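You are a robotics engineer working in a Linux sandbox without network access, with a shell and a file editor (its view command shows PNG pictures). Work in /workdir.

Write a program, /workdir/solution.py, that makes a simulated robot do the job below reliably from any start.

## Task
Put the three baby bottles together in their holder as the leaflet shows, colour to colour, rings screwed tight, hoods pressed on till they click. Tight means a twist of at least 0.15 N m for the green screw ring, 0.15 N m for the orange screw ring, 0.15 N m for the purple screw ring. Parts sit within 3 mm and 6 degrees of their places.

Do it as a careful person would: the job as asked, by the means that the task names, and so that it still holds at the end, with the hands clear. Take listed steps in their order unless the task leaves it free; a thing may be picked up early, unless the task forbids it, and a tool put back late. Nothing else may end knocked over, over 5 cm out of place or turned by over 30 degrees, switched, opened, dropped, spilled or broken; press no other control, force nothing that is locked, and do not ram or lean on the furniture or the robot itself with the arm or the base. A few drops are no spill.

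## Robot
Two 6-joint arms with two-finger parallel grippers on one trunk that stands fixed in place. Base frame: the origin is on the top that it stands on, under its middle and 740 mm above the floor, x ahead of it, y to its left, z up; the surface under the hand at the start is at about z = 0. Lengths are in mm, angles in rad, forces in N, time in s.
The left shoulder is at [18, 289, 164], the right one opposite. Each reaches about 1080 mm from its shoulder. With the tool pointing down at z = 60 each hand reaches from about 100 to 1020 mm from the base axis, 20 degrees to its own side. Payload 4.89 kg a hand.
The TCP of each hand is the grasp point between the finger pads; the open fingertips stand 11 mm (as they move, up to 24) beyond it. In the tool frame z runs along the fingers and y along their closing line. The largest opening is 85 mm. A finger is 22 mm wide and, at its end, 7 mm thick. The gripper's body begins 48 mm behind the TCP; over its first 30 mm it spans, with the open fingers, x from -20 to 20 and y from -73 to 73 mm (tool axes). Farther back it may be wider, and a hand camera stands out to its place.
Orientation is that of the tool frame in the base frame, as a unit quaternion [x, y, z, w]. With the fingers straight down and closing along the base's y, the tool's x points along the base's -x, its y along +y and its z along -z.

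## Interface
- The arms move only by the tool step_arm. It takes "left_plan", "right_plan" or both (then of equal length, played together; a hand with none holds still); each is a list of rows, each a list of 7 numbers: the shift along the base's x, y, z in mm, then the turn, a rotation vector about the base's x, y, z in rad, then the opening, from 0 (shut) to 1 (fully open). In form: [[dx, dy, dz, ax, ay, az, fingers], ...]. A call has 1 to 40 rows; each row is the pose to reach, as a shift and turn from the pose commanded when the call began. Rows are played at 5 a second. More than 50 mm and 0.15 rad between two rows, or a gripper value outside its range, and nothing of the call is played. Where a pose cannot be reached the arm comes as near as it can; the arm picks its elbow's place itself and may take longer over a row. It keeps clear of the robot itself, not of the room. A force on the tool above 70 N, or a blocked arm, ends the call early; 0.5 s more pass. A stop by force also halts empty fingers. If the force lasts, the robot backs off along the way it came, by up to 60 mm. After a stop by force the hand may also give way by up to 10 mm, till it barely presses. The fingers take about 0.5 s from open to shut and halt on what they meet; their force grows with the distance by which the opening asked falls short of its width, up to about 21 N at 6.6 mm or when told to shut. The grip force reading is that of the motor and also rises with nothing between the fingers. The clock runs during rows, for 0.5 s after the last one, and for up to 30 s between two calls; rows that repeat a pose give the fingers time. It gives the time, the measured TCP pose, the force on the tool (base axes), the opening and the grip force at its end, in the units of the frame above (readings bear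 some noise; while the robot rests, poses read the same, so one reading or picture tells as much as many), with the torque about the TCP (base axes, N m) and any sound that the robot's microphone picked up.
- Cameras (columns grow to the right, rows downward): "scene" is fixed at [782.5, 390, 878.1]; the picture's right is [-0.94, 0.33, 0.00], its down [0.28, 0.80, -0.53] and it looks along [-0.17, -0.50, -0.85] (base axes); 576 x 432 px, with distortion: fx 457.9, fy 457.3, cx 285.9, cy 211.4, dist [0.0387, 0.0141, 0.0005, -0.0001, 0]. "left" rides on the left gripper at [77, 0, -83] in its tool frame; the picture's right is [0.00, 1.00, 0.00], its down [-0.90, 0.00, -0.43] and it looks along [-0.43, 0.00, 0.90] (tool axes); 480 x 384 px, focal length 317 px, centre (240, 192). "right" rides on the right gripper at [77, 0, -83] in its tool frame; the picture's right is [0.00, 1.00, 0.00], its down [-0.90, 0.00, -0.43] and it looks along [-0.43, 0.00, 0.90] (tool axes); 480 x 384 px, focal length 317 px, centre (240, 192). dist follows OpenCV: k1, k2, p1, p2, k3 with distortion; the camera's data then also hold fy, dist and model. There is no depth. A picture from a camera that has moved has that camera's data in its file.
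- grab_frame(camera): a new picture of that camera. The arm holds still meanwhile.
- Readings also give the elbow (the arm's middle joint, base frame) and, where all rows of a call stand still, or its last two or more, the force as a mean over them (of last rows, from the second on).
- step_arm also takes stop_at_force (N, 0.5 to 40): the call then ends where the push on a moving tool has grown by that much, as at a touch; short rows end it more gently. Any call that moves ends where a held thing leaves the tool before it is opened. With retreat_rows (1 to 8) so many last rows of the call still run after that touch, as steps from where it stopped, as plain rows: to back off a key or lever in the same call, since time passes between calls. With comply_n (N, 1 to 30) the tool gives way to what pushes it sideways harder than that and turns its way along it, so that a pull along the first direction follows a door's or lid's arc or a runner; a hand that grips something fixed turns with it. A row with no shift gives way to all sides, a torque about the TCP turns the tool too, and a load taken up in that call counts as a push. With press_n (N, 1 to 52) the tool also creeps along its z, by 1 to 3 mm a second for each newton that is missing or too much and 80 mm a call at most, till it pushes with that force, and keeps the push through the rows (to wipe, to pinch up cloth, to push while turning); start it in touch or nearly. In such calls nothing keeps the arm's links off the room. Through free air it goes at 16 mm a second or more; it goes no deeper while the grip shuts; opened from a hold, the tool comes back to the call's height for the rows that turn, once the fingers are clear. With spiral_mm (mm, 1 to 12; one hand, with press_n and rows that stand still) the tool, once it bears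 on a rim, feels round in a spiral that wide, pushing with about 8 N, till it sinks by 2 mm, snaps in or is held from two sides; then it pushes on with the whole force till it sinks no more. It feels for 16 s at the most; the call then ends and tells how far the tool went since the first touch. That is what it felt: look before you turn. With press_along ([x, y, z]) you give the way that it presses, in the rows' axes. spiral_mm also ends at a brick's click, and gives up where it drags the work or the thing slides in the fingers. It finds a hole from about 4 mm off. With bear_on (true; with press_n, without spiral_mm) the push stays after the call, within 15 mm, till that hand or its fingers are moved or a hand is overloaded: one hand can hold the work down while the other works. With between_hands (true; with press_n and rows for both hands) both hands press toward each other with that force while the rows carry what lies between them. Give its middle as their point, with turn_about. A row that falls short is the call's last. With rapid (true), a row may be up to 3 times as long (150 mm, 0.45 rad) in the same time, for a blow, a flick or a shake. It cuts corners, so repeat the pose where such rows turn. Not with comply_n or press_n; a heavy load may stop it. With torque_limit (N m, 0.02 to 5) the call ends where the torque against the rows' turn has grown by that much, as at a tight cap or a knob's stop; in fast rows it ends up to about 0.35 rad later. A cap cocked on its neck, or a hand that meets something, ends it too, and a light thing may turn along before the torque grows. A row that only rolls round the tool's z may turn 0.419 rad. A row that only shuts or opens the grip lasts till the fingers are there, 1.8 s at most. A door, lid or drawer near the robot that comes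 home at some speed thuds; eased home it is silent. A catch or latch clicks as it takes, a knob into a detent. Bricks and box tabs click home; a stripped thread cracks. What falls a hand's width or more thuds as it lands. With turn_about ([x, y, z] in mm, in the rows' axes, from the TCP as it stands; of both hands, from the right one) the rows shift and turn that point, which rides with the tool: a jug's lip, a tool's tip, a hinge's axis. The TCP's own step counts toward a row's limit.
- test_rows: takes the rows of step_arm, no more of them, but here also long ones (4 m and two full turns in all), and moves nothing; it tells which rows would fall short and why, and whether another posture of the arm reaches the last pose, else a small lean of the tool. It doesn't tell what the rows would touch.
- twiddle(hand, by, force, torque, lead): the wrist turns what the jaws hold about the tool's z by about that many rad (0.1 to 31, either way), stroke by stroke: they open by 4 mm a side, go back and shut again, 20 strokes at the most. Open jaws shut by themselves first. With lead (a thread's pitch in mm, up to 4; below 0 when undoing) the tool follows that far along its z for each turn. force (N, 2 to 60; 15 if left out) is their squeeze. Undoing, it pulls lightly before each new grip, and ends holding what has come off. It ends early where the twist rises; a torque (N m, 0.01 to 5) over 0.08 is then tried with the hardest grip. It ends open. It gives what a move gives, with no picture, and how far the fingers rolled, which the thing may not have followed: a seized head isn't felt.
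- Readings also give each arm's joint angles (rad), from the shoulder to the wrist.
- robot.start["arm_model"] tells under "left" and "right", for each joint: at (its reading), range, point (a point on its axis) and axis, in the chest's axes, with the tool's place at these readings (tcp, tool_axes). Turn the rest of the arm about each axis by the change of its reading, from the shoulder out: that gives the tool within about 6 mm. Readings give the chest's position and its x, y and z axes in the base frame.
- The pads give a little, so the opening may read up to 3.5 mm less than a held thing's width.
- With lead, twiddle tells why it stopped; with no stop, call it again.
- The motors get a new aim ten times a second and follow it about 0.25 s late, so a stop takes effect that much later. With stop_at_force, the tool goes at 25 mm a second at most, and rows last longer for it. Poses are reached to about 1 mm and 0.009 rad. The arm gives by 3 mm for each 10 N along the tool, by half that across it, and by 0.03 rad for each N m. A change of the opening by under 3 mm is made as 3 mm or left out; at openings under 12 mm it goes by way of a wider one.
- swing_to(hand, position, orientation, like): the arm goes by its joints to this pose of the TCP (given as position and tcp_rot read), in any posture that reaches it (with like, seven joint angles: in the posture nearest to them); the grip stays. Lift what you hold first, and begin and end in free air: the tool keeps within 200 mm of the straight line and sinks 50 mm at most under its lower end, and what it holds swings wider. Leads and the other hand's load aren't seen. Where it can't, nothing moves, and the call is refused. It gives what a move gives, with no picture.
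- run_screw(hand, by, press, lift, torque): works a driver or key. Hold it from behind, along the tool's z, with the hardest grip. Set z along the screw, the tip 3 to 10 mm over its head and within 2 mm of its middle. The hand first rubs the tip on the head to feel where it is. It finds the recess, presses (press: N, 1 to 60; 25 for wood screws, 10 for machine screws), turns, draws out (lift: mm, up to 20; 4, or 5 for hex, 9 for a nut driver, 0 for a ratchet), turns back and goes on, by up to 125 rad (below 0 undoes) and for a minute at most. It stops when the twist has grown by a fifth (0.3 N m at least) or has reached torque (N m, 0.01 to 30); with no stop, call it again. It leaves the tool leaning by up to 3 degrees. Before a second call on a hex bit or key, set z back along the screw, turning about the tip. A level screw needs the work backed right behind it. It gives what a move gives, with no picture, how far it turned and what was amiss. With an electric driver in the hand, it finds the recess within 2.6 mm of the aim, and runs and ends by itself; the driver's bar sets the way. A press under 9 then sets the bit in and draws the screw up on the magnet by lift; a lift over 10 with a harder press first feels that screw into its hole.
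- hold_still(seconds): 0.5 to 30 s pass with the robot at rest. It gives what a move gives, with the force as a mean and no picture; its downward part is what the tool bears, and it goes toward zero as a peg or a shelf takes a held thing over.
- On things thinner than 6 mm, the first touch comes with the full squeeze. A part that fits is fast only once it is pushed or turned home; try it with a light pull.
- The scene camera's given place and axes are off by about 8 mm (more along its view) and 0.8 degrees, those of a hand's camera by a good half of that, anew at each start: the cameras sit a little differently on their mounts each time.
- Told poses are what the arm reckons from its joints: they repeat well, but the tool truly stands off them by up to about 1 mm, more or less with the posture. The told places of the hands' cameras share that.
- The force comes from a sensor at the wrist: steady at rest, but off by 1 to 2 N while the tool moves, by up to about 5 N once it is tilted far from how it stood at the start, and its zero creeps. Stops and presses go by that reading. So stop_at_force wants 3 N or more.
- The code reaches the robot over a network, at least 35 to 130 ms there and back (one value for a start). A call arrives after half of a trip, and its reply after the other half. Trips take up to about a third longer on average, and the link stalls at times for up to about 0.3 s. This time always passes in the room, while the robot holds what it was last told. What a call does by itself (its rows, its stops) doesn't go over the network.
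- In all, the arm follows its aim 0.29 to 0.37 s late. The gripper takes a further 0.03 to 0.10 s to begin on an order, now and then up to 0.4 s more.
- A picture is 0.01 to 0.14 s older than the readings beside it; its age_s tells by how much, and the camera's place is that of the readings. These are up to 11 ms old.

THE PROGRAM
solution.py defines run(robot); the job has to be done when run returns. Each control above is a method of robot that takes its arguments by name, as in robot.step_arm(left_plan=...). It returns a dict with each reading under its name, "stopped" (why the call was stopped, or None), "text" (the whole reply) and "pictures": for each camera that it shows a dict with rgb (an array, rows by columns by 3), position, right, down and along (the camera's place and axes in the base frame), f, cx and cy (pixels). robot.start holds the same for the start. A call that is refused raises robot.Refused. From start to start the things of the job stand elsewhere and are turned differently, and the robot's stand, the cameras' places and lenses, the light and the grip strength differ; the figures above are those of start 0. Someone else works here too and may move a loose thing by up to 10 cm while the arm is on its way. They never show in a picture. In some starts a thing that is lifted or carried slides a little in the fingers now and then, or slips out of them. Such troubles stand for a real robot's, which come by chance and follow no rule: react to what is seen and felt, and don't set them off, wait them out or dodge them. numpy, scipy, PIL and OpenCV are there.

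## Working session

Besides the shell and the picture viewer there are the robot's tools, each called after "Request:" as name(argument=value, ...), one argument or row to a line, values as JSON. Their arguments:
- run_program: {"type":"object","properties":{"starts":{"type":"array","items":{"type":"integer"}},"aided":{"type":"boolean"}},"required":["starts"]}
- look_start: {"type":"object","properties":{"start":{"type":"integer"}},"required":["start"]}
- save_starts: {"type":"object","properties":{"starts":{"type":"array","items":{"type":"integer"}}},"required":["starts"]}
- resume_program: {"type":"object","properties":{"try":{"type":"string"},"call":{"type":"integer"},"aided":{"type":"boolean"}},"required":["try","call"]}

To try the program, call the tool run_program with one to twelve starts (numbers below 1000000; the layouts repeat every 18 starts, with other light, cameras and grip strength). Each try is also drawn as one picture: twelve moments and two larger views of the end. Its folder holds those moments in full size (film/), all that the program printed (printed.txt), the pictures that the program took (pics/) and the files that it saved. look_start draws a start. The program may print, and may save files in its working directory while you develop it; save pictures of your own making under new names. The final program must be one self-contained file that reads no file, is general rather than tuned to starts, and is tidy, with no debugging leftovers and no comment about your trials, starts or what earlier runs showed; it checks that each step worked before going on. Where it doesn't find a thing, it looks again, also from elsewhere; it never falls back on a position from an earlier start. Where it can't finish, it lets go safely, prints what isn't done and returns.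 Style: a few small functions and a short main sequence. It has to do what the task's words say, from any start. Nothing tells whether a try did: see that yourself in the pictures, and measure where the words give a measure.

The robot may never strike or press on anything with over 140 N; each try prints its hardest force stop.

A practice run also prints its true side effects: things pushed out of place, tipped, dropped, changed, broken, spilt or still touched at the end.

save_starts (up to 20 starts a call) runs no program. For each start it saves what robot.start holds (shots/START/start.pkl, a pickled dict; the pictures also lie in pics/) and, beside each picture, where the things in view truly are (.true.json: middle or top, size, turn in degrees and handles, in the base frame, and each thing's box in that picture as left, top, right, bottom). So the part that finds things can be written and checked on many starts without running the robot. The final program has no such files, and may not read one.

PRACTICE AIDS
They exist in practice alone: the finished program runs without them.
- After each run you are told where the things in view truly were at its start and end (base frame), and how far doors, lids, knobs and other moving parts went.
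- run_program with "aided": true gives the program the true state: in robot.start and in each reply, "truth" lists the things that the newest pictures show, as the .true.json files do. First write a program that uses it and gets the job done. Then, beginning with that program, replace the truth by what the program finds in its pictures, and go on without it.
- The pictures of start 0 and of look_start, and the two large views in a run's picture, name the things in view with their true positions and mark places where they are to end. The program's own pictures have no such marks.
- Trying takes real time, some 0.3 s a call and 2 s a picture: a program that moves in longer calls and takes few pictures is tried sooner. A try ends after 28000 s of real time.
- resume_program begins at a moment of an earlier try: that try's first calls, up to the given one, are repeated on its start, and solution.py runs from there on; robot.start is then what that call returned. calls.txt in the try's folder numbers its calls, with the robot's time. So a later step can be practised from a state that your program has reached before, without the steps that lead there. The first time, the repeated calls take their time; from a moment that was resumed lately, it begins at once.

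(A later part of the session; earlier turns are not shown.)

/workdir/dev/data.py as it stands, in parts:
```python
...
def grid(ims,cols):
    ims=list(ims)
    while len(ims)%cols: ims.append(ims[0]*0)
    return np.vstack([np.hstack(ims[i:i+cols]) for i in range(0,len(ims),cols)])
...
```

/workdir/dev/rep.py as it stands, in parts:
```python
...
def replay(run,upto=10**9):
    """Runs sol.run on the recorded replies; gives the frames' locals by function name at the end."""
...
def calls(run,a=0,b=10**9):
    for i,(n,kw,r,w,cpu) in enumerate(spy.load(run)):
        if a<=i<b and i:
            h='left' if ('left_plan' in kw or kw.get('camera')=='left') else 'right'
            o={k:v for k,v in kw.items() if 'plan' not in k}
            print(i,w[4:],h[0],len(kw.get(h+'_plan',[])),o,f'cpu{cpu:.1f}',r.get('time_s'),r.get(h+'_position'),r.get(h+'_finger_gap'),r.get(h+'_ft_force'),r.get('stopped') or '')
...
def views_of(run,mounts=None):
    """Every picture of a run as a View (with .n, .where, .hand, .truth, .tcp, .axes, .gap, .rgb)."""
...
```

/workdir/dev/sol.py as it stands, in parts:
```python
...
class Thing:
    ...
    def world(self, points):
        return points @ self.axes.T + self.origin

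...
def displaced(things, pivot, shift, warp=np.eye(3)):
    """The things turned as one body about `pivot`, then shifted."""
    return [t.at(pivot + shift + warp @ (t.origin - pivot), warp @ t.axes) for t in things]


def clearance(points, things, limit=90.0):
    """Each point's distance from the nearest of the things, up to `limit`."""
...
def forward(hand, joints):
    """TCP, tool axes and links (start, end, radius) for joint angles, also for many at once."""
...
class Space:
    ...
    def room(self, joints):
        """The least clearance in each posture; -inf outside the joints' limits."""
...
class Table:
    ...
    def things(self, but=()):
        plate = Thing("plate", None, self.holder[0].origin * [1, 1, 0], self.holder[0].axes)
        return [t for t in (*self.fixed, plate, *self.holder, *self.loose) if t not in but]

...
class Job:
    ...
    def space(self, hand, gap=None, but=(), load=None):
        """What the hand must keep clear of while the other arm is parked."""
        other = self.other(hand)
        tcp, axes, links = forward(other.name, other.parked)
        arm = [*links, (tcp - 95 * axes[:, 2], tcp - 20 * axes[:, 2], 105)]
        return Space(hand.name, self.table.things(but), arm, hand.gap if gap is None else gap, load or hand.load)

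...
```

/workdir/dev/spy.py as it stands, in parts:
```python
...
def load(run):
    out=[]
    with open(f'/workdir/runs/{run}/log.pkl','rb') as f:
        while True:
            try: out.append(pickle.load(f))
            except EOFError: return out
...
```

Request:
run_program(
  starts=[1,18,20,27,21,23],
  aided=true,
)

```text
start 1: the program ran to its end; ended at 49 s after 26 calls; force stops 0; side effects: none; picture: runs/019_start1/film.png
truly, at the start (base frame, mm): bottle holder middle [499.0, -111.0, 19.0], turned -110.0 degrees; green banded bottle middle [651.0, 253.0, 55.0], turned -178.0 degrees; vent tube middle [670.0, 91.0, 11.0], turned 51.0 degrees; rubber teat middle [669.0, -328.0, 22.0], turned -155.0 degrees; orange banded bottle middle [665.0, -255.0, 55.0], turned 90.0 degrees; vent tube middle [613.0, 137.0, 11.0], turned 141.0 degrees; rubber teat middle [588.0, -328.0, 22.0], turned -167.0 degrees; purple banded bottle middle [666.0, -409.0, 55.0], turned -67.0 degrees; vent tube middle [573.0, 243.0, 11.0], turned -129.0 degrees; rubber teat middle [462.0, 106.0, 22.0], turned 16.0 degrees; green screw ring middle [540.0, 110.0, 11.0], turned -180.0 degrees; green bottle hood middle [495.0, 230.0, 23.0], turned 90.0 degrees; orange screw ring middle [540.0, 170.0, 11.0], turned 90.0 degrees; orange bottle hood middle [475.0, 170.0, 23.0], turned 90.0 degrees; purple screw ring middle [381.0, 117.0, 11.0], turned 121.0 degrees; purple bottle hood middle [435.0, 230.0, 23.0], turned 0.0 degrees
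truly, at the end (base frame, mm): bottle holder middle [499.0, -111.0, 19.0], turned -110.0 degrees; green banded bottle middle [651.0, 253.0, 55.0], turned -178.0 degrees; vent tube middle [670.0, 91.0, 11.0], turned 51.0 degrees; rubber teat middle [669.0, -328.0, 22.0], turned -155.0 degrees; orange banded bottle middle [665.0, -255.0, 55.0], turned 90.0 degrees; vent tube middle [613.0, 137.0, 11.0], turned 141.0 degrees; rubber teat middle [588.0, -328.0, 22.0], turned -167.0 degrees; purple banded bottle middle [666.0, -409.0, 55.0], turned -67.0 degrees; vent tube middle [573.0, 243.0, 11.0], turned -129.0 degrees; rubber teat middle [462.0, 106.0, 22.0], turned 16.0 degrees; green screw ring middle [540.0, 110.0, 11.0], turned -180.0 degrees; green bottle hood middle [495.0, 230.0, 23.0], turned 90.0 degrees; orange screw ring middle [540.0, 170.0, 11.0], turned 90.0 degrees; orange bottle hood middle [475.0, 170.0, 23.0], turned 90.0 degrees; purple screw ring middle [381.0, 117.0, 11.0], turned 121.0 degrees; purple bottle hood middle [435.0, 230.0, 23.0], turned 0.0 degrees
Traceback (most recent call last):
  File "solution.py", line 11, in run
    try: sol.run(r)
         ~~~~~~~^^^
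  File "/workdir/dev/sol.py", line 1061, in run
    job.survey()
    ~~~~~~~~~~^^
  File "/workdir/dev/sol.py", line 851, in survey
    self.table.find_leaflet(everything)
    ~~~~~~~~~~~~~~~~~~~~~~~^^^^^^^^^^^^
  File "/workdir/dev/sol.py", line 776, in find_leaflet
    raise Trouble("the leaflet's stand is not to be seen")
sol.Trouble: the leaflet's stand is not to be seen

start 18: the program ran to its end; ended at 48 s after 26 calls; force stops 0; side effects: none; picture: runs/019_start18/film.png
truly, at the start (base frame, mm): bottle holder middle [511.0, -39.0, 19.0], turned -6.0 degrees; green banded bottle middle [655.0, 236.0, 55.0], turned -91.0 degrees; vent tube middle [664.0, 137.0, 11.0], turned 46.0 degrees; rubber teat middle [664.0, -360.0, 22.0], turned -154.0 degrees; orange banded bottle middle [558.0, -289.0, 55.0], turned -163.0 degrees; vent tube middle [601.0, 102.0, 11.0], turned 47.0 degrees; rubber teat middle [600.0, -395.0, 22.0], turned 178.0 degrees; purple banded bottle middle [648.0, -242.0, 55.0], turned 57.0 degrees; vent tube middle [575.0, 243.0, 11.0], turned -124.0 degrees; rubber teat middle [378.0, 107.0, 22.0], turned -106.0 degrees; green screw ring middle [540.0, 110.0, 11.0], turned -180.0 degrees; green bottle hood middle [495.0, 230.0, 23.0], turned 90.0 degrees; orange screw ring middle [540.0, 170.0, 11.0], turned 90.0 degrees; orange bottle hood middle [475.0, 170.0, 23.0], turned 90.0 degrees; purple screw ring middle [475.0, 110.0, 11.0], turned -180.0 degrees; purple bottle hood middle [435.0, 230.0, 23.0], turned -90.0 degrees
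truly, at the end (base frame, mm): bottle holder middle [511.0, -39.0, 19.0], turned -6.0 degrees; green banded bottle middle [655.0, 236.0, 55.0], turned -91.0 degrees; vent tube middle [664.0, 137.0, 11.0], turned 46.0 degrees; rubber teat middle [664.0, -360.0, 22.0], turned -154.0 degrees; orange banded bottle middle [558.0, -289.0, 55.0], turned -163.0 degrees; vent tube middle [601.0, 102.0, 11.0], turned 47.0 degrees; rubber teat middle [600.0, -395.0, 22.0], turned 178.0 degrees; purple banded bottle middle [648.0, -242.0, 55.0], turned 57.0 degrees; vent tube middle [575.0, 243.0, 11.0], turned -124.0 degrees; rubber teat middle [378.0, 107.0, 22.0], turned -106.0 degrees; green screw ring middle [540.0, 110.0, 11.0], turned -180.0 degrees; green bottle hood middle [495.0, 230.0, 23.0], turned 90.0 degrees; orange screw ring middle [540.0, 170.0, 11.0], turned 90.0 degrees; orange bottle hood middle [475.0, 170.0, 23.0], turned 90.0 degrees; purple screw ring middle [475.0, 110.0, 11.0], turned -180.0 degrees; purple bottle hood middle [435.0, 230.0, 23.0], turned -90.0 degrees
Traceback (most recent call last):
  File "solution.py", line 11, in run
    try: sol.run(r)
         ~~~~~~~^^^
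  File "/workdir/dev/sol.py", line 1061, in run
    job.survey()
    ~~~~~~~~~~^^
  File "/workdir/dev/sol.py", line 851, in survey
    self.table.find_leaflet(everything)
    ~~~~~~~~~~~~~~~~~~~~~~~^^^^^^^^^^^^
  File "/workdir/dev/sol.py", line 776, in find_leaflet
    raise Trouble("the leaflet's stand is not to be seen")
sol.Trouble: the leaflet's stand is not to be seen

start 20: the program ran to its end; ended at 50 s after 26 calls; force stops 0; side effects: none; picture: runs/019_start20/film.png
truly, at the start (base frame, mm): bottle holder middle [540.0, -88.0, 19.0], turned -171.0 degrees; green banded bottle middle [674.0, 239.0, 55.0], turned -164.0 degrees; vent tube middle [671.0, 123.0, 11.0], turned 26.0 degrees; rubber teat middle [665.0, -325.0, 22.0], turned 163.0 degrees; orange banded bottle middle [558.0, -293.0, 55.0], turned 171.0 degrees; vent tube middle [604.0, 130.0, 11.0], turned 139.0 degrees; rubber teat middle [584.0, -366.0, 22.0], turned -172.0 degrees; purple banded bottle middle [667.0, -423.0, 55.0], turned -9.0 degrees; vent tube middle [582.0, 257.0, 11.0], turned -127.0 degrees; rubber teat middle [400.0, 143.0, 22.0], turned -44.0 degrees; green screw ring middle [540.0, 110.0, 11.0], turned -180.0 degrees; green bottle hood middle [495.0, 230.0, 23.0], turned 90.0 degrees; orange screw ring middle [540.0, 170.0, 11.0], turned -180.0 degrees; orange bottle hood middle [426.0, 43.0, 23.0], turned -75.0 degrees; purple screw ring middle [475.0, 110.0, 11.0], turned -180.0 degrees; purple bottle hood middle [431.0, 238.0, 23.0], turned -88.0 degrees
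truly, at the end (base frame, mm): bottle holder middle [540.0, -88.0, 19.0], turned -171.0 degrees; green banded bottle middle [674.0, 239.0, 55.0], turned -164.0 degrees; vent tube middle [671.0, 123.0, 11.0], turned 26.0 degrees; rubber teat middle [665.0, -325.0, 22.0], turned 163.0 degrees; orange banded bottle middle [558.0, -293.0, 55.0], turned 171.0 degrees; vent tube middle [604.0, 130.0, 11.0], turned 139.0 degrees; rubber teat middle [584.0, -366.0, 22.0], turned -172.0 degrees; purple banded bottle middle [667.0, -423.0, 55.0], turned -9.0 degrees; vent tube middle [582.0, 257.0, 11.0], turned -127.0 degrees; rubber teat middle [400.0, 143.0, 22.0], turned -44.0 degrees; green screw ring middle [540.0, 110.0, 11.0], turned -180.0 degrees; green bottle hood middle [495.0, 230.0, 23.0], turned 90.0 degrees; orange screw ring middle [540.0, 170.0, 11.0], turned -180.0 degrees; orange bottle hood middle [426.0, 43.0, 23.0], turned -75.0 degrees; purple screw ring middle [475.0, 110.0, 11.0], turned -180.0 degrees; purple bottle hood middle [431.0, 238.0, 23.0], turned -88.0 degrees
Traceback (most recent call last):
  File "solution.py", line 11, in run
    try: sol.run(r)
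         ~~~~~~~^^^
  File "/workdir/dev/sol.py", line 1061, in run
    job.survey()
    ~~~~~~~~~~^^
  File "/workdir/dev/sol.py", line 851, in survey
    self.table.find_leaflet(everything)
    ~~~~~~~~~~~~~~~~~~~~~~~^^^^^^^^^^^^
  File "/workdir/dev/sol.py", line 776, in find_leaflet
    raise Trouble("the leaflet's stand is not to be seen")
sol.Trouble: the leaflet's stand is not to be seen

start 27: the program ran to its end; ended at 319 s after 164 calls; force stops 0; side effects: daycare green vent on the floor; picture: runs/019_start27/film.png
truly, at the start (base frame, mm): bottle holder middle [389.0, 19.0, 19.0], turned -103.0 degrees; green banded bottle middle [219.0, 373.0, 55.0], turned -88.0 degrees; vent tube middle [291.0, 309.0, 11.0], turned 84.0 degrees; rubber teat middle [661.0, -109.0, 22.0], turned -174.0 degrees; orange banded bottle middle [528.0, -94.0, 55.0], turned -143.0 degrees; vent tube middle [265.0, 253.0, 11.0], turned -169.0 degrees; rubber teat middle [599.0, -151.0, 22.0], turned -134.0 degrees; purple banded bottle middle [591.0, -7.0, 55.0], turned -133.0 degrees; vent tube middle [183.0, 282.0, 11.0], turned -85.0 degrees; rubber teat middle [96.0, 96.0, 22.0], turned 120.0 degrees; green screw ring middle [362.0, 225.0, 11.0], turned 60.0 degrees; green bottle hood middle [117.0, 230.0, 23.0], turned 135.0 degrees; orange screw ring middle [211.0, 205.0, 11.0], turned -127.0 degrees; orange bottle hood middle [145.0, 173.0, 23.0], turned 135.0 degrees; purple screw ring middle [187.0, 131.0, 11.0], turned 135.0 degrees; purple bottle hood middle [63.0, 194.0, 23.0], turned -47.0 degrees
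truly, at the end (base frame, mm): bottle holder middle [389.0, 19.0, 19.0], turned -103.0 degrees; green banded bottle middle [411.0, 99.0, 67.0], turned 125.0 degrees; vent tube middle [564.0, 311.0, -696.0], turned 111.0 degrees; rubber teat middle [661.0, -109.0, 22.0], turned -174.0 degrees; orange banded bottle middle [393.0, 17.0, 67.0], turned -138.0 degrees; vent tube middle [265.0, 253.0, 11.0], turned -169.0 degrees; rubber teat middle [599.0, -151.0, 22.0], turned -134.0 degrees; purple banded bottle middle [374.0, -64.0, 67.0], turned -144.0 degrees; vent tube middle [411.0, 99.0, 89.0], turned 6.0 degrees; rubber teat middle [96.0, 96.0, 22.0], turned 120.0 degrees; green screw ring middle [362.0, 225.0, 11.0], turned 60.0 degrees; green bottle hood middle [117.0, 230.0, 23.0], turned 135.0 degrees; orange screw ring middle [211.0, 205.0, 11.0], turned -127.0 degrees; orange bottle hood middle [145.0, 173.0, 23.0], turned 135.0 degrees; purple screw ring middle [187.0, 131.0, 11.0], turned 135.0 degrees; purple bottle hood middle [63.0, 194.0, 23.0], turned -47.0 degrees
load bottle 52.7 [-0.63 -0.67  0.2 ] 0.5 [0.7]
load bottle 52.7 [ 0.44 -0.72  0.65] 0.9 [0.66]
load bottle 52.7 [ 0.43 -1.1  18.37] 3.0 [0.5]
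placed bottle orange left 0.0 [ 0.11 -0.14  0.31] [1.3 2.  2.9]
verify bottle orange [-0.4 -0.4  1.8] 0.1 0.81
load bottle 53.3 [ 0.58 -0.58 -1.7 ] -0.0 [0.76]
load bottle 53.3 [ 0.5  -1.09 -1.5 ] 0.1 [0.73]
load bottle 53.3 [ 0.79 -0.23 13.88] 2.1 [0.49]
placed bottle purple left 0.0 [0.13 0.07 0.1 ] [-0.4  1.   2.4]
verify bottle purple [-0.6 -0.1  1.9] 0.1 0.8
load bottle 53.6 [-0.03  1.14 -1.35] 0.2 [0.65]
load bottle 53.6 [ 0.4  -0.83 -1.57] -0.2 [0.69]
load bottle 53.6 [ 0.4  -0.71 -1.55] 0.1 [0.61]
placed bottle green left 14.999999999999998 [ 0.37 -0.31  0.01] [-0.6  0.4  2.6]
verify bottle green [-0.8 -0.4  1.1] 0.2 0.71
load vent 37.3 [ 0.24  0.16 -1.  ] -0.1 [0.88]
load vent 36.7 [ 0.21 -0.7   3.41] 1.6 [0.81]
load vent 36.7 [ 1.47 -0.89 -0.22] 0.3 [0.74]
placed vent green left 59.99999999999999 [ 0.53  0.37 -1.23] [-2.5  0.2 -0.2]
verify vent green [ 0.4 -0.3  0.6] 1.0 0.86
load vent 37.3 [ 0.13 -0.08 -0.92] -0.4 [0.79]
load vent 36.7 [-4.66  0.4   7.75] 3.7 [0.58]
  [164] place/go/follow/step: stopped in row 6 (left hand): the held thing left the tool; the commanded pose is now the measured one ['heard: thud, thud, thud']
Traceback (most recent call last):
  File "solution.py", line 11, in run
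    try: sol.run(r)
         ~~~~~~~^^^
  File "/workdir/dev/sol.py", line 1066, in run
    job.place(plan)
    ~~~~~~~~~^^^^^^
  File "/workdir/dev/sol.py", line 967, in place
    self.go(hand, inverse(hand.name, tcp + (ENTRY[kind] + 10) * Z, axes))
    ~~~~~~~^^^^^^^^^^^^^^^^^^^^^^^^^^^^^^^^^^^^^^^^^^^^^^^^^^^^^^^^^^^^^^
  File "/workdir/dev/sol.py", line 827, in go
    hand.follow(self.space(hand).route(hand.joints, joints))
    ~~~~~~~~~~~^^^^^^^^^^^^^^^^^^^^^^^^^^^^^^^^^^^^^^^^^^^^^
  File "/workdir/dev/sol.py", line 708, in follow
    raise Trouble(self.readings["stopped"])
sol.Trouble: stopped in row 6 (left hand): the held thing left the tool; the commanded pose is now the measured one

start 21: the program ran to its end; ended at 114 s after 51 calls; force stops 0; side effects: none; picture: runs/019_start21/film.png
truly, at the start (base frame, mm): bottle holder middle [522.0, -32.0, 19.0], turned -162.0 degrees; green banded bottle middle [661.0, 228.0, 55.0], turned -166.0 degrees; vent tube middle [663.0, 119.0, 11.0], turned 35.0 degrees; rubber teat middle [644.0, -344.0, 22.0], turned 176.0 degrees; orange banded bottle middle [536.0, -436.0, 55.0], turned 96.0 degrees; vent tube middle [613.0, 137.0, 11.0], turned 141.0 degrees; rubber teat middle [547.0, -335.0, 22.0], turned 169.0 degrees; purple banded bottle middle [667.0, -439.0, 55.0], turned -42.0 degrees; vent tube middle [573.0, 243.0, 11.0], turned -129.0 degrees; rubber teat middle [410.0, 97.0, 22.0], turned 5.0 degrees; green screw ring middle [544.0, 105.0, 11.0], turned 176.0 degrees; green bottle hood middle [495.0, 230.0, 23.0], turned 90.0 degrees; orange screw ring middle [540.0, 170.0, 11.0], turned 90.0 degrees; orange bottle hood middle [475.0, 170.0, 23.0], turned 90.0 degrees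; purple screw ring middle [475.0, 110.0, 11.0], turned -180.0 degrees; purple bottle hood middle [435.0, 230.0, 23.0], turned -90.0 degrees
truly, at the end (base frame, mm): bottle holder middle [522.0, -32.0, 19.0], turned -162.0 degrees; green banded bottle middle [661.0, 228.0, 55.0], turned -166.0 degrees; vent tube middle [663.0, 119.0, 11.0], turned 35.0 degrees; rubber teat middle [644.0, -344.0, 22.0], turned 176.0 degrees; orange banded bottle middle [536.0, -436.0, 55.0], turned 96.0 degrees; vent tube middle [613.0, 137.0, 11.0], turned 141.0 degrees; rubber teat middle [547.0, -335.0, 22.0], turned 169.0 degrees; purple banded bottle middle [667.0, -439.0, 55.0], turned -42.0 degrees; vent tube middle [573.0, 243.0, 11.0], turned -129.0 degrees; rubber teat middle [410.0, 97.0, 22.0], turned 5.0 degrees; green screw ring middle [544.0, 105.0, 11.0], turned 176.0 degrees; green bottle hood middle [495.0, 230.0, 23.0], turned 90.0 degrees; orange screw ring middle [540.0, 170.0, 11.0], turned 90.0 degrees; orange bottle hood middle [475.0, 170.0, 23.0], turned 90.0 degrees; purple screw ring middle [475.0, 110.0, 11.0], turned -180.0 degrees; purple bottle hood middle [435.0, 230.0, 23.0], turned -90.0 degrees
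Traceback (most recent call last):
  File "solution.py", line 11, in run
    try: sol.run(r)
         ~~~~~~~^^^
  File "/workdir/dev/sol.py", line 1061, in run
    job.survey()
    ~~~~~~~~~~^^
  File "/workdir/dev/sol.py", line 861, in survey
    self.table.find_leaflet(everything)
    ~~~~~~~~~~~~~~~~~~~~~~~^^^^^^^^^^^^
  File "/workdir/dev/sol.py", line 776, in find_leaflet
    raise Trouble("the leaflet's stand is not to be seen")
sol.Trouble: the leaflet's stand is not to be seen

start 23: the program ran to its end; ended at 48 s after 26 calls; force stops 0; side effects: none; picture: runs/019_start23/film.png
truly, at the start (base frame, mm): bottle holder middle [510.0, -125.0, 19.0], turned 177.0 degrees; green banded bottle middle [643.0, 50.0, 55.0], turned 55.0 degrees; vent tube middle [667.0, 137.0, 11.0], turned 39.0 degrees; rubber teat middle [641.0, -347.0, 22.0], turned 171.0 degrees; orange banded bottle middle [663.0, -430.0, 55.0], turned -23.0 degrees; vent tube middle [613.0, 137.0, 11.0], turned 141.0 degrees; rubber teat middle [559.0, -339.0, 22.0], turned -175.0 degrees; purple banded bottle middle [652.0, -241.0, 55.0], turned -2.0 degrees; vent tube middle [581.0, 219.0, 11.0], turned -129.0 degrees; rubber teat middle [376.0, 126.0, 22.0], turned -94.0 degrees; green screw ring middle [544.0, 113.0, 11.0], turned -174.0 degrees; green bottle hood middle [495.0, 230.0, 23.0], turned 90.0 degrees; orange screw ring middle [679.0, 228.0, 11.0], turned -84.0 degrees; orange bottle hood middle [439.0, 141.0, 23.0], turned 84.0 degrees; purple screw ring middle [465.0, 64.0, 11.0], turned 72.0 degrees; purple bottle hood middle [435.0, 230.0, 23.0], turned 0.0 degrees
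truly, at the end (base frame, mm): bottle holder middle [510.0, -125.0, 19.0], turned 177.0 degrees; green banded bottle middle [643.0, 50.0, 55.0], turned 55.0 degrees; vent tube middle [667.0, 137.0, 11.0], turned 39.0 degrees; rubber teat middle [641.0, -347.0, 22.0], turned 171.0 degrees; orange banded bottle middle [663.0, -430.0, 55.0], turned -23.0 degrees; vent tube middle [613.0, 137.0, 11.0], turned 141.0 degrees; rubber teat middle [559.0, -339.0, 22.0], turned -175.0 degrees; purple banded bottle middle [652.0, -241.0, 55.0], turned -2.0 degrees; vent tube middle [581.0, 219.0, 11.0], turned -129.0 degrees; rubber teat middle [376.0, 126.0, 22.0], turned -94.0 degrees; green screw ring middle [544.0, 113.0, 11.0], turned -174.0 degrees; green bottle hood middle [495.0, 230.0, 23.0], turned 90.0 degrees; orange screw ring middle [679.0, 228.0, 11.0], turned -84.0 degrees; orange bottle hood middle [439.0, 141.0, 23.0], turned 84.0 degrees; purple screw ring middle [465.0, 64.0, 11.0], turned 72.0 degrees; purple bottle hood middle [435.0, 230.0, 23.0], turned 0.0 degrees
Traceback (most recent call last):
  File "solution.py", line 11, in run
    try: sol.run(r)
         ~~~~~~~^^^
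  File "/workdir/dev/sol.py", line 1061, in run
    job.survey()
    ~~~~~~~~~~^^
  File "/workdir/dev/sol.py", line 851, in survey
    self.table.find_leaflet(everything)
    ~~~~~~~~~~~~~~~~~~~~~~~^^^^^^^^^^^^
  File "/workdir/dev/sol.py", line 776, in find_leaflet
    raise Trouble("the leaflet's stand is not to be seen")
sol.Trouble: the leaflet's stand is not to be seen
```

```bash
cd /workdir; cat > tmp/a.py <<'E'
import sys; sys.path.insert(0,'/workdir/dev')
from rep import *
run='019_start27'
calls(run,122)
log=spy.load(run); st={}
for i,l in enumerate(log):
    st.update({k:v for k,v in l[2].items() if k.startswith('left')})
    if i>120 and l[2].get('truth'):
        tcp=np.array(st['left_position']); A=Rotation.from_quat(st['left_tcp_rot']).as_matrix()
        for t in l[2]['truth']:
            if 'vent' in t['name'] and np.linalg.norm(t['centre']-tcp)<70: print(i,l[0],t['centre'],t['yaw'],t['tilt'],A.T@(t['centre']-tcp),st['left_finger_gap'],st['left_grasp_force'],'toolz',A[:,2],'tooly',A[:,1])
V=[v for v in views_of(run) if v.n>122]
cv2.imwrite('tmp/m.png',cv2.resize(grid([v.rgb[:,:,::-1] for v in V],4),None,fx=.8,fy=.8)); print([v.n for v in V])
E
python tmp/a.py
```

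```text
122 place/verify/inspect/go/follow/step l 3 {} cpu0.0 243.4 [411.1, 99.6, 215.7] 66.8 [-0.4, -0.2, 0.1] 
123 place/verify/inspect/look/picture l 0 {'camera': 'left'} cpu0.0 None None None None 
124 place/verify/inspect/go/follow/step l 13 {} cpu0.1 247.0 [410.4, 100.4, 215.5] 66.4 [0.4, 0.1, 0.6] 
125 place/verify/inspect/look/picture l 0 {'camera': 'left'} cpu0.0 None None None None 
126 pick/grip/step l 1 {} cpu5.5 253.7 [410.2, 100.4, 215.4] 47.5 [0.2, -0.1, 0.7] 
127 pick/inspect/go/follow/step l 15 {} cpu0.1 257.4 [268.1, 150.6, 176.2] 47.5 [0.5, -0.9, 0.6] 
128 pick/inspect/go/follow/step l 14 {} cpu0.0 261.1 [158.0, 224.2, 127.0] 47.5 [0.9, -0.6, 1.0] 
129 pick/inspect/look/picture l 0 {'camera': 'left'} cpu0.0 None None None None 
130 pick/go/follow/step l 1 {} cpu0.1 262.2 [147.1, 224.4, 97.7] 47.5 [0.4, -0.2, 1.5] 
131 pick/look/picture l 0 {'camera': 'left'} cpu0.0 None None None None 
132 pick/slide/step l 1 {} cpu0.1 263.3 [148.2, 228.6, 83.1] 47.5 [0.6, -0.5, 1.4] 
133 pick/slide/step l 11 {'stop_at_force': 8} cpu0.0 266.2 [153.8, 250.6, 33.6] 47.5 [0.3, -0.4, 0.6] 
134 pick/grip/step l 1 {} cpu0.0 268.0 [153.7, 250.7, 33.7] 37.3 [0.7, -0.6, 0.3] 
135 pick/slide/step l 5 {} cpu0.0 269.8 [153.2, 250.7, 158.8] 37.3 [0.5, -0.1, 0.3] 
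136 pick/look/picture l 0 {'camera': 'left'} cpu0.0 None None None None 
137 place/inspect/go/follow/step l 10 {} cpu0.2 272.7 [263.6, 160.4, 168.0] 36.7 [-0.4, -0.1, 0.8] 
138 place/inspect/go/follow/step l 10 {} cpu0.0 275.5 [391.5, 107.7, 205.6] 36.7 [-1.1, -0.6, 0.3] 
139 place/inspect/look/picture l 0 {'camera': 'left'} cpu0.0 None None None None 
140 place/go/follow/step l 7 {} cpu0.5 278.1 [398.0, 106.2, 230.4] 36.7 [-2.3, -0.1, 0.0] 
141 place/look/picture l 0 {'camera': 'left'} cpu0.0 None None None None 
142 place/slide/step l 1 {} cpu0.1 279.2 [397.3, 105.4, 219.3] 36.7 [-2.9, 0.0, -0.2] 
143 place/slide/step l 13 {'stop_at_force': 6} cpu0.0 282.6 [397.7, 106.4, 155.9] 36.7 [-1.6, 0.3, 0.0] 
144 place/slide/step l 7 {'stop_at_force': 5} cpu0.0 284.7 [398.3, 106.4, 142.8] 36.7 [-2.5, 0.2, -0.2] 
145 place/grip/step l 1 {} cpu0.0 285.8 [398.2, 106.4, 142.7] 46.8 [-1.8, 0.3, -0.2] 
146 place/slide/step l 3 {} cpu0.0 287.2 [397.6, 106.0, 229.1] 46.8 [-1.5, -0.1, -1.1] 
147 place/verify/inspect/go/follow/step l 5 {} cpu0.0 288.9 [388.8, 108.0, 216.8] 46.8 [-0.5, -0.3, -0.6] 
148 place/verify/inspect/look/picture l 0 {'camera': 'left'} cpu0.0 None None None None 
149 place/verify/inspect/go/follow/step l 15 {} cpu0.1 292.8 [373.7, 43.5, 191.8] 46.8 [0.1, -0.4, 0.5] 
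150 place/verify/inspect/look/picture l 0 {'camera': 'left'} cpu0.0 None None None None 
151 pick/grip/step l 1 {} cpu3.2 297.0 [373.5, 43.6, 191.7] 46.8 [-0.1, -0.3, 0.5] 
152 pick/inspect/go/follow/step l 12 {} cpu0.1 300.2 [352.0, 278.1, 173.3] 46.8 [0.8, 0.7, 0.7] 
153 pick/inspect/go/follow/step l 11 {} cpu0.0 303.1 [314.5, 331.9, 137.9] 46.8 [-0.8, 0.6, 0.5] 
154 pick/inspect/look/picture l 0 {'camera': 'left'} cpu0.0 None None None None 
155 pick/go/follow/step l 2 {} cpu0.1 304.4 [273.9, 351.8, 101.7] 46.8 [-0.1, -0.2, 0.4] 
156 pick/look/picture l 0 {'camera': 'left'} cpu0.0 None None None None 
157 pick/slide/step l 1 {} cpu0.1 305.5 [272.2, 349.3, 87.3] 46.8 [-0.4, 0.6, 0.5] 
158 pick/slide/step l 12 {'stop_at_force': 8} cpu0.0 308.7 [266.7, 336.1, 33.9] 46.8 [-0.3, 1.1, 0.1] 
159 pick/grip/step l 1 {} cpu0.0 310.9 [266.6, 336.0, 34.0] 37.3 [-0.2, 0.9, 0.6] 
160 pick/slide/step l 5 {} cpu0.0 312.6 [266.4, 335.8, 159.1] 37.3 [0.2, 0.3, -0.8] 
161 pick/look/picture l 0 {'camera': 'left'} cpu0.0 None None None None 
162 place/inspect/go/follow/step l 16 {} cpu0.2 316.8 [549.4, 174.7, 84.7] 36.7 [-3.0, 4.0, -1.6] 
163 place/inspect/look/picture l 0 {'camera': 'left'} cpu0.0 None None None None 
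164 place/go/follow/step l 7 {} cpu0.4 318.9 [448.1, 60.8, 193.0] 0.0 [-2.9, 4.2, -2.0] stopped in row 6 (left hand): the held thing left the tool; the commanded pose is now the measured one
133 step_arm [183.0, 282.0, 11.0] -85.0 79 [32.78 -0.16 35.7 ] 47.5 0.2 toolz [ 0.09  0.39 -0.92] tooly [ 0.6  -0.75 -0.26]
134 step_arm [183.0, 282.0, 11.0] -84.0 79 [32.8  -0.06 35.75] 37.3 32.8 toolz [ 0.1   0.39 -0.92] tooly [ 0.6  -0.75 -0.26]
135 step_arm [183.0, 282.0, 136.0] -84.0 79 [33.16  0.27 35.88] 37.3 32.5 toolz [ 0.1   0.39 -0.92] tooly [ 0.6  -0.75 -0.26]
136 grab_frame [183.0, 282.0, 136.0] -84.0 79 [33.16  0.27 35.88] 37.3 32.5 toolz [ 0.1   0.39 -0.92] tooly [ 0.6  -0.75 -0.26]
137 step_arm [267.0, 195.0, 135.0] -22.0 62 [32.48 -0.09 35.26] 36.7 32.0 toolz [ 0.23  0.07 -0.97] tooly [0.96 0.13 0.23]
138 step_arm [382.0, 112.0, 159.0] 16.0 28 [32.4   0.21 35.08] 36.7 32.3 toolz [ 0.46 -0.19 -0.87] tooly [0.39 0.92 0.  ]
139 grab_frame [382.0, 112.0, 158.0] 16.0 28 [32.9   0.2  35.95] 36.7 32.3 toolz [ 0.46 -0.19 -0.87] tooly [0.39 0.92 0.  ]
140 step_arm [410.0, 99.0, 184.0] 5.0 2 [33.04 -0.49 35.46] 36.7 32.0 toolz [ 0.75 -0.43 -0.5 ] tooly [0.5  0.87 0.  ]
141 grab_frame [410.0, 99.0, 184.0] 5.0 2 [33.04 -0.49 35.46] 36.7 32.0 toolz [ 0.75 -0.43 -0.5 ] tooly [0.5  0.87 0.  ]
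142 step_arm [410.0, 98.0, 173.0] 5.0 2 [32.72  0.21 35.91] 36.7 31.8 toolz [ 0.75 -0.44 -0.5 ] tooly [ 0.5   0.86 -0.01]
143 step_arm [410.0, 99.0, 110.0] 5.0 2 [32.75 -0.28 35.22] 36.7 32.0 toolz [ 0.75 -0.44 -0.5 ] tooly [0.5  0.86 0.  ]
144 step_arm [411.0, 99.0, 97.0] 5.0 2 [32.55 -0.1  35.42] 36.7 32.3 toolz [ 0.75 -0.44 -0.49] tooly [0.5  0.87 0.  ]
145 step_arm [411.0, 99.0, 89.0] 6.0 0 [39.34 -0.16 39.43] 46.8 0.0 toolz [ 0.76 -0.43 -0.5 ] tooly [0.49 0.87 0.  ]
158 step_arm [291.0, 309.0, 11.0] 84.0 79 [-34.45   0.6   25.74] 46.8 0.1 toolz [-0.11 -0.24 -0.97] tooly [ 0.62  0.75 -0.25]
159 step_arm [291.0, 309.0, 11.0] 84.0 79 [-34.37   0.79  25.91] 37.3 32.7 toolz [-0.11 -0.24 -0.96] tooly [ 0.61  0.75 -0.26]
160 step_arm [291.0, 309.0, 136.0] 85.0 78 [-34.62   1.02  25.64] 37.3 33.2 toolz [-0.12 -0.23 -0.97] tooly [ 0.61  0.75 -0.26]
161 grab_frame [291.0, 309.0, 136.0] 85.0 78 [-34.62   1.02  25.64] 37.3 33.2 toolz [-0.12 -0.23 -0.97] tooly [ 0.61  0.75 -0.26]
162 step_arm [538.0, 164.0, 45.0] -174.0 3 [-34.22   0.41  25.49] 36.7 30.9 toolz [-0.69 -0.68 -0.26] tooly [-0.7   0.71 -0.  ]
163 grab_frame [538.0, 164.0, 45.0] -174.0 3 [-34.22   0.41  25.49] 36.7 30.9 toolz [-0.69 -0.68 -0.26] tooly [-0.7   0.71 -0.  ]
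[123, 125, 129, 131, 136, 139, 141, 148, 150, 154, 156, 161, 163]
```

View /workdir/tmp/m.png

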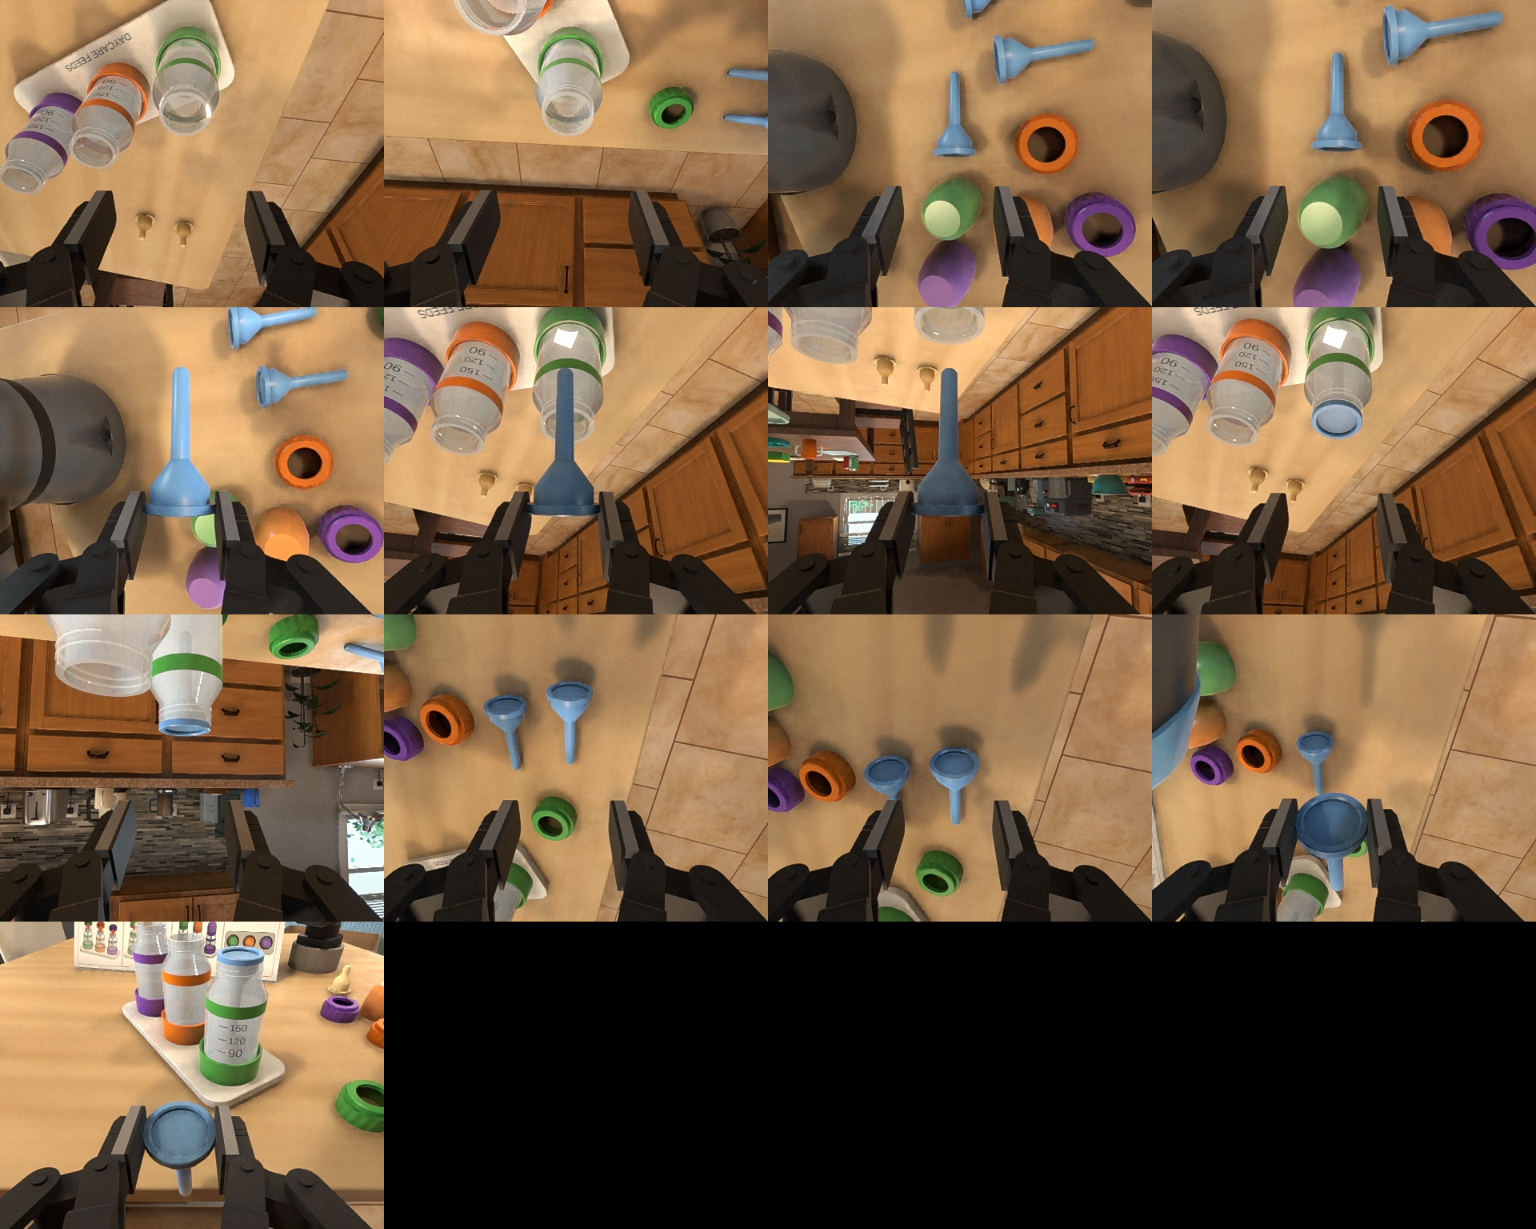

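```bash
cd /workdir; cat > tmp/a.py <<'E'
import sys; sys.path.insert(0,'/workdir/dev')
from rep import *
run='019_start27'
R,L=replay(run)
job=L['run']['job']; h=L['place']['hand']; path=L['follow']['path']
print(R.log[164][2]['text'])
sp=job.space(h,36.7); print(sp.room(path))
tcp,axes,_=forward(h.name,path)
for p,a in zip(tcp,axes):
    t=displaced([h.load],0*Z,p,a)[0]; print(p,t.origin,clearance(t.world(t.shape.skin),job.table.things()).min())
print(np.array(R.log[164][1]['left_plan']))
E
python tmp/a.py | grep -v '^load\|^placed\|^verify'; ls runs/019_start27/film; tail -4 runs/019_start27/calls.txt
```

```text
ended: Trouble('stopped in row 6 (left hand): the held thing left the tool; the commanded pose is now the measured one') at call 164
time_s: 318.9
left_position: [448.1, 60.8, 193.0]
left_tcp_rot: [-0.304, 0.737, -0.234, -0.557]
left_ft_force: [-2.9, 4.2, -2.0]
left_moment: [-0.39, -0.04, 0.82]
left_finger_gap: 0.0
left_grasp_force: 26.8
left_joint angles: [0.106, 0.461, 0.0, 1.632, 0.944, 0.721, 0.319]
left_elbow: [247.2, 392.9, 545.1]
right_position: [173.8, -238.2, 516.1]
right_tcp_rot: [-0.17, 0.985, -0.001, 0.0]
right_ft_force: [0.5, -0.8, 0.4]
right_moment: [0.12, 0.07, -0.01]
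right_finger_gap: 85.1
right_grasp_force: 0.1
right_joint angles: [0.34, -0.599, 0.0, 1.499, 0.901, 1.573, -0.002]
right_elbow: [-168.0, -493.0, 515.1]
left joints allow a turn about the tool's z of: [3.316, -2.618]
chest position: [-0.1, 0.1, 164.0]
chest axes: [[1.0, 0.0, 0.0], [0.0, 1.0, 0.0], [0.0, 0.0, 1.0]]
heard: thud, thud, thud
stopped in row 6 (left hand): the held thing left the tool; the commanded pose is now the measured one
[24.   24.   24.   24.   24.   12.21 24.  ]
[533.35 149.37 108.  ] [522.54 138.72  31.24] 49.229685224596196
[516.76 127.08 128.68] [506.05 116.54  51.88] 50.23305459775978
[496.74 103.95 150.43] [486.1   93.43  73.61] 42.2906608581543
[476.73  83.95 169.58] [466.12  73.39  92.78] 30.504098892211914
[453.23  63.57 189.6 ] [442.61  52.91 112.81] 31.906112670898438
[428.15  44.83 208.64] [417.45  33.97 131.88] 12.206555366516113
[403.9   29.17 225.2 ] [393.09  18.09 148.5 ] 29.3001708984375
[[ -16.05  -25.33   23.3     0.     -0.      0.      0.  ]
 [ -32.64  -47.62   43.98    0.     -0.      0.      0.  ]
 [ -52.66  -70.75   65.73    0.     -0.      0.      0.  ]
 [ -72.67  -90.75   84.88    0.     -0.      0.      0.  ]
 [ -96.17 -111.13  104.9     0.     -0.      0.01    0.  ]
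 [-121.25 -129.87  123.94    0.     -0.      0.01    0.  ]
 [-145.5  -145.53  140.5    -0.     -0.      0.01    0.  ]]
00_0s.png
01_18s.png
02_37s.png
03_59s.png
04_81s.png
05_102s.png
06_117s.png
07_168s.png
08_199s.png
09_238s.png
10_283s.png
11_319s.png
161 312.6 s grab_frame
162 316.8 s step_arm
163 316.8 s grab_frame
164 318.9 s step_arm
```

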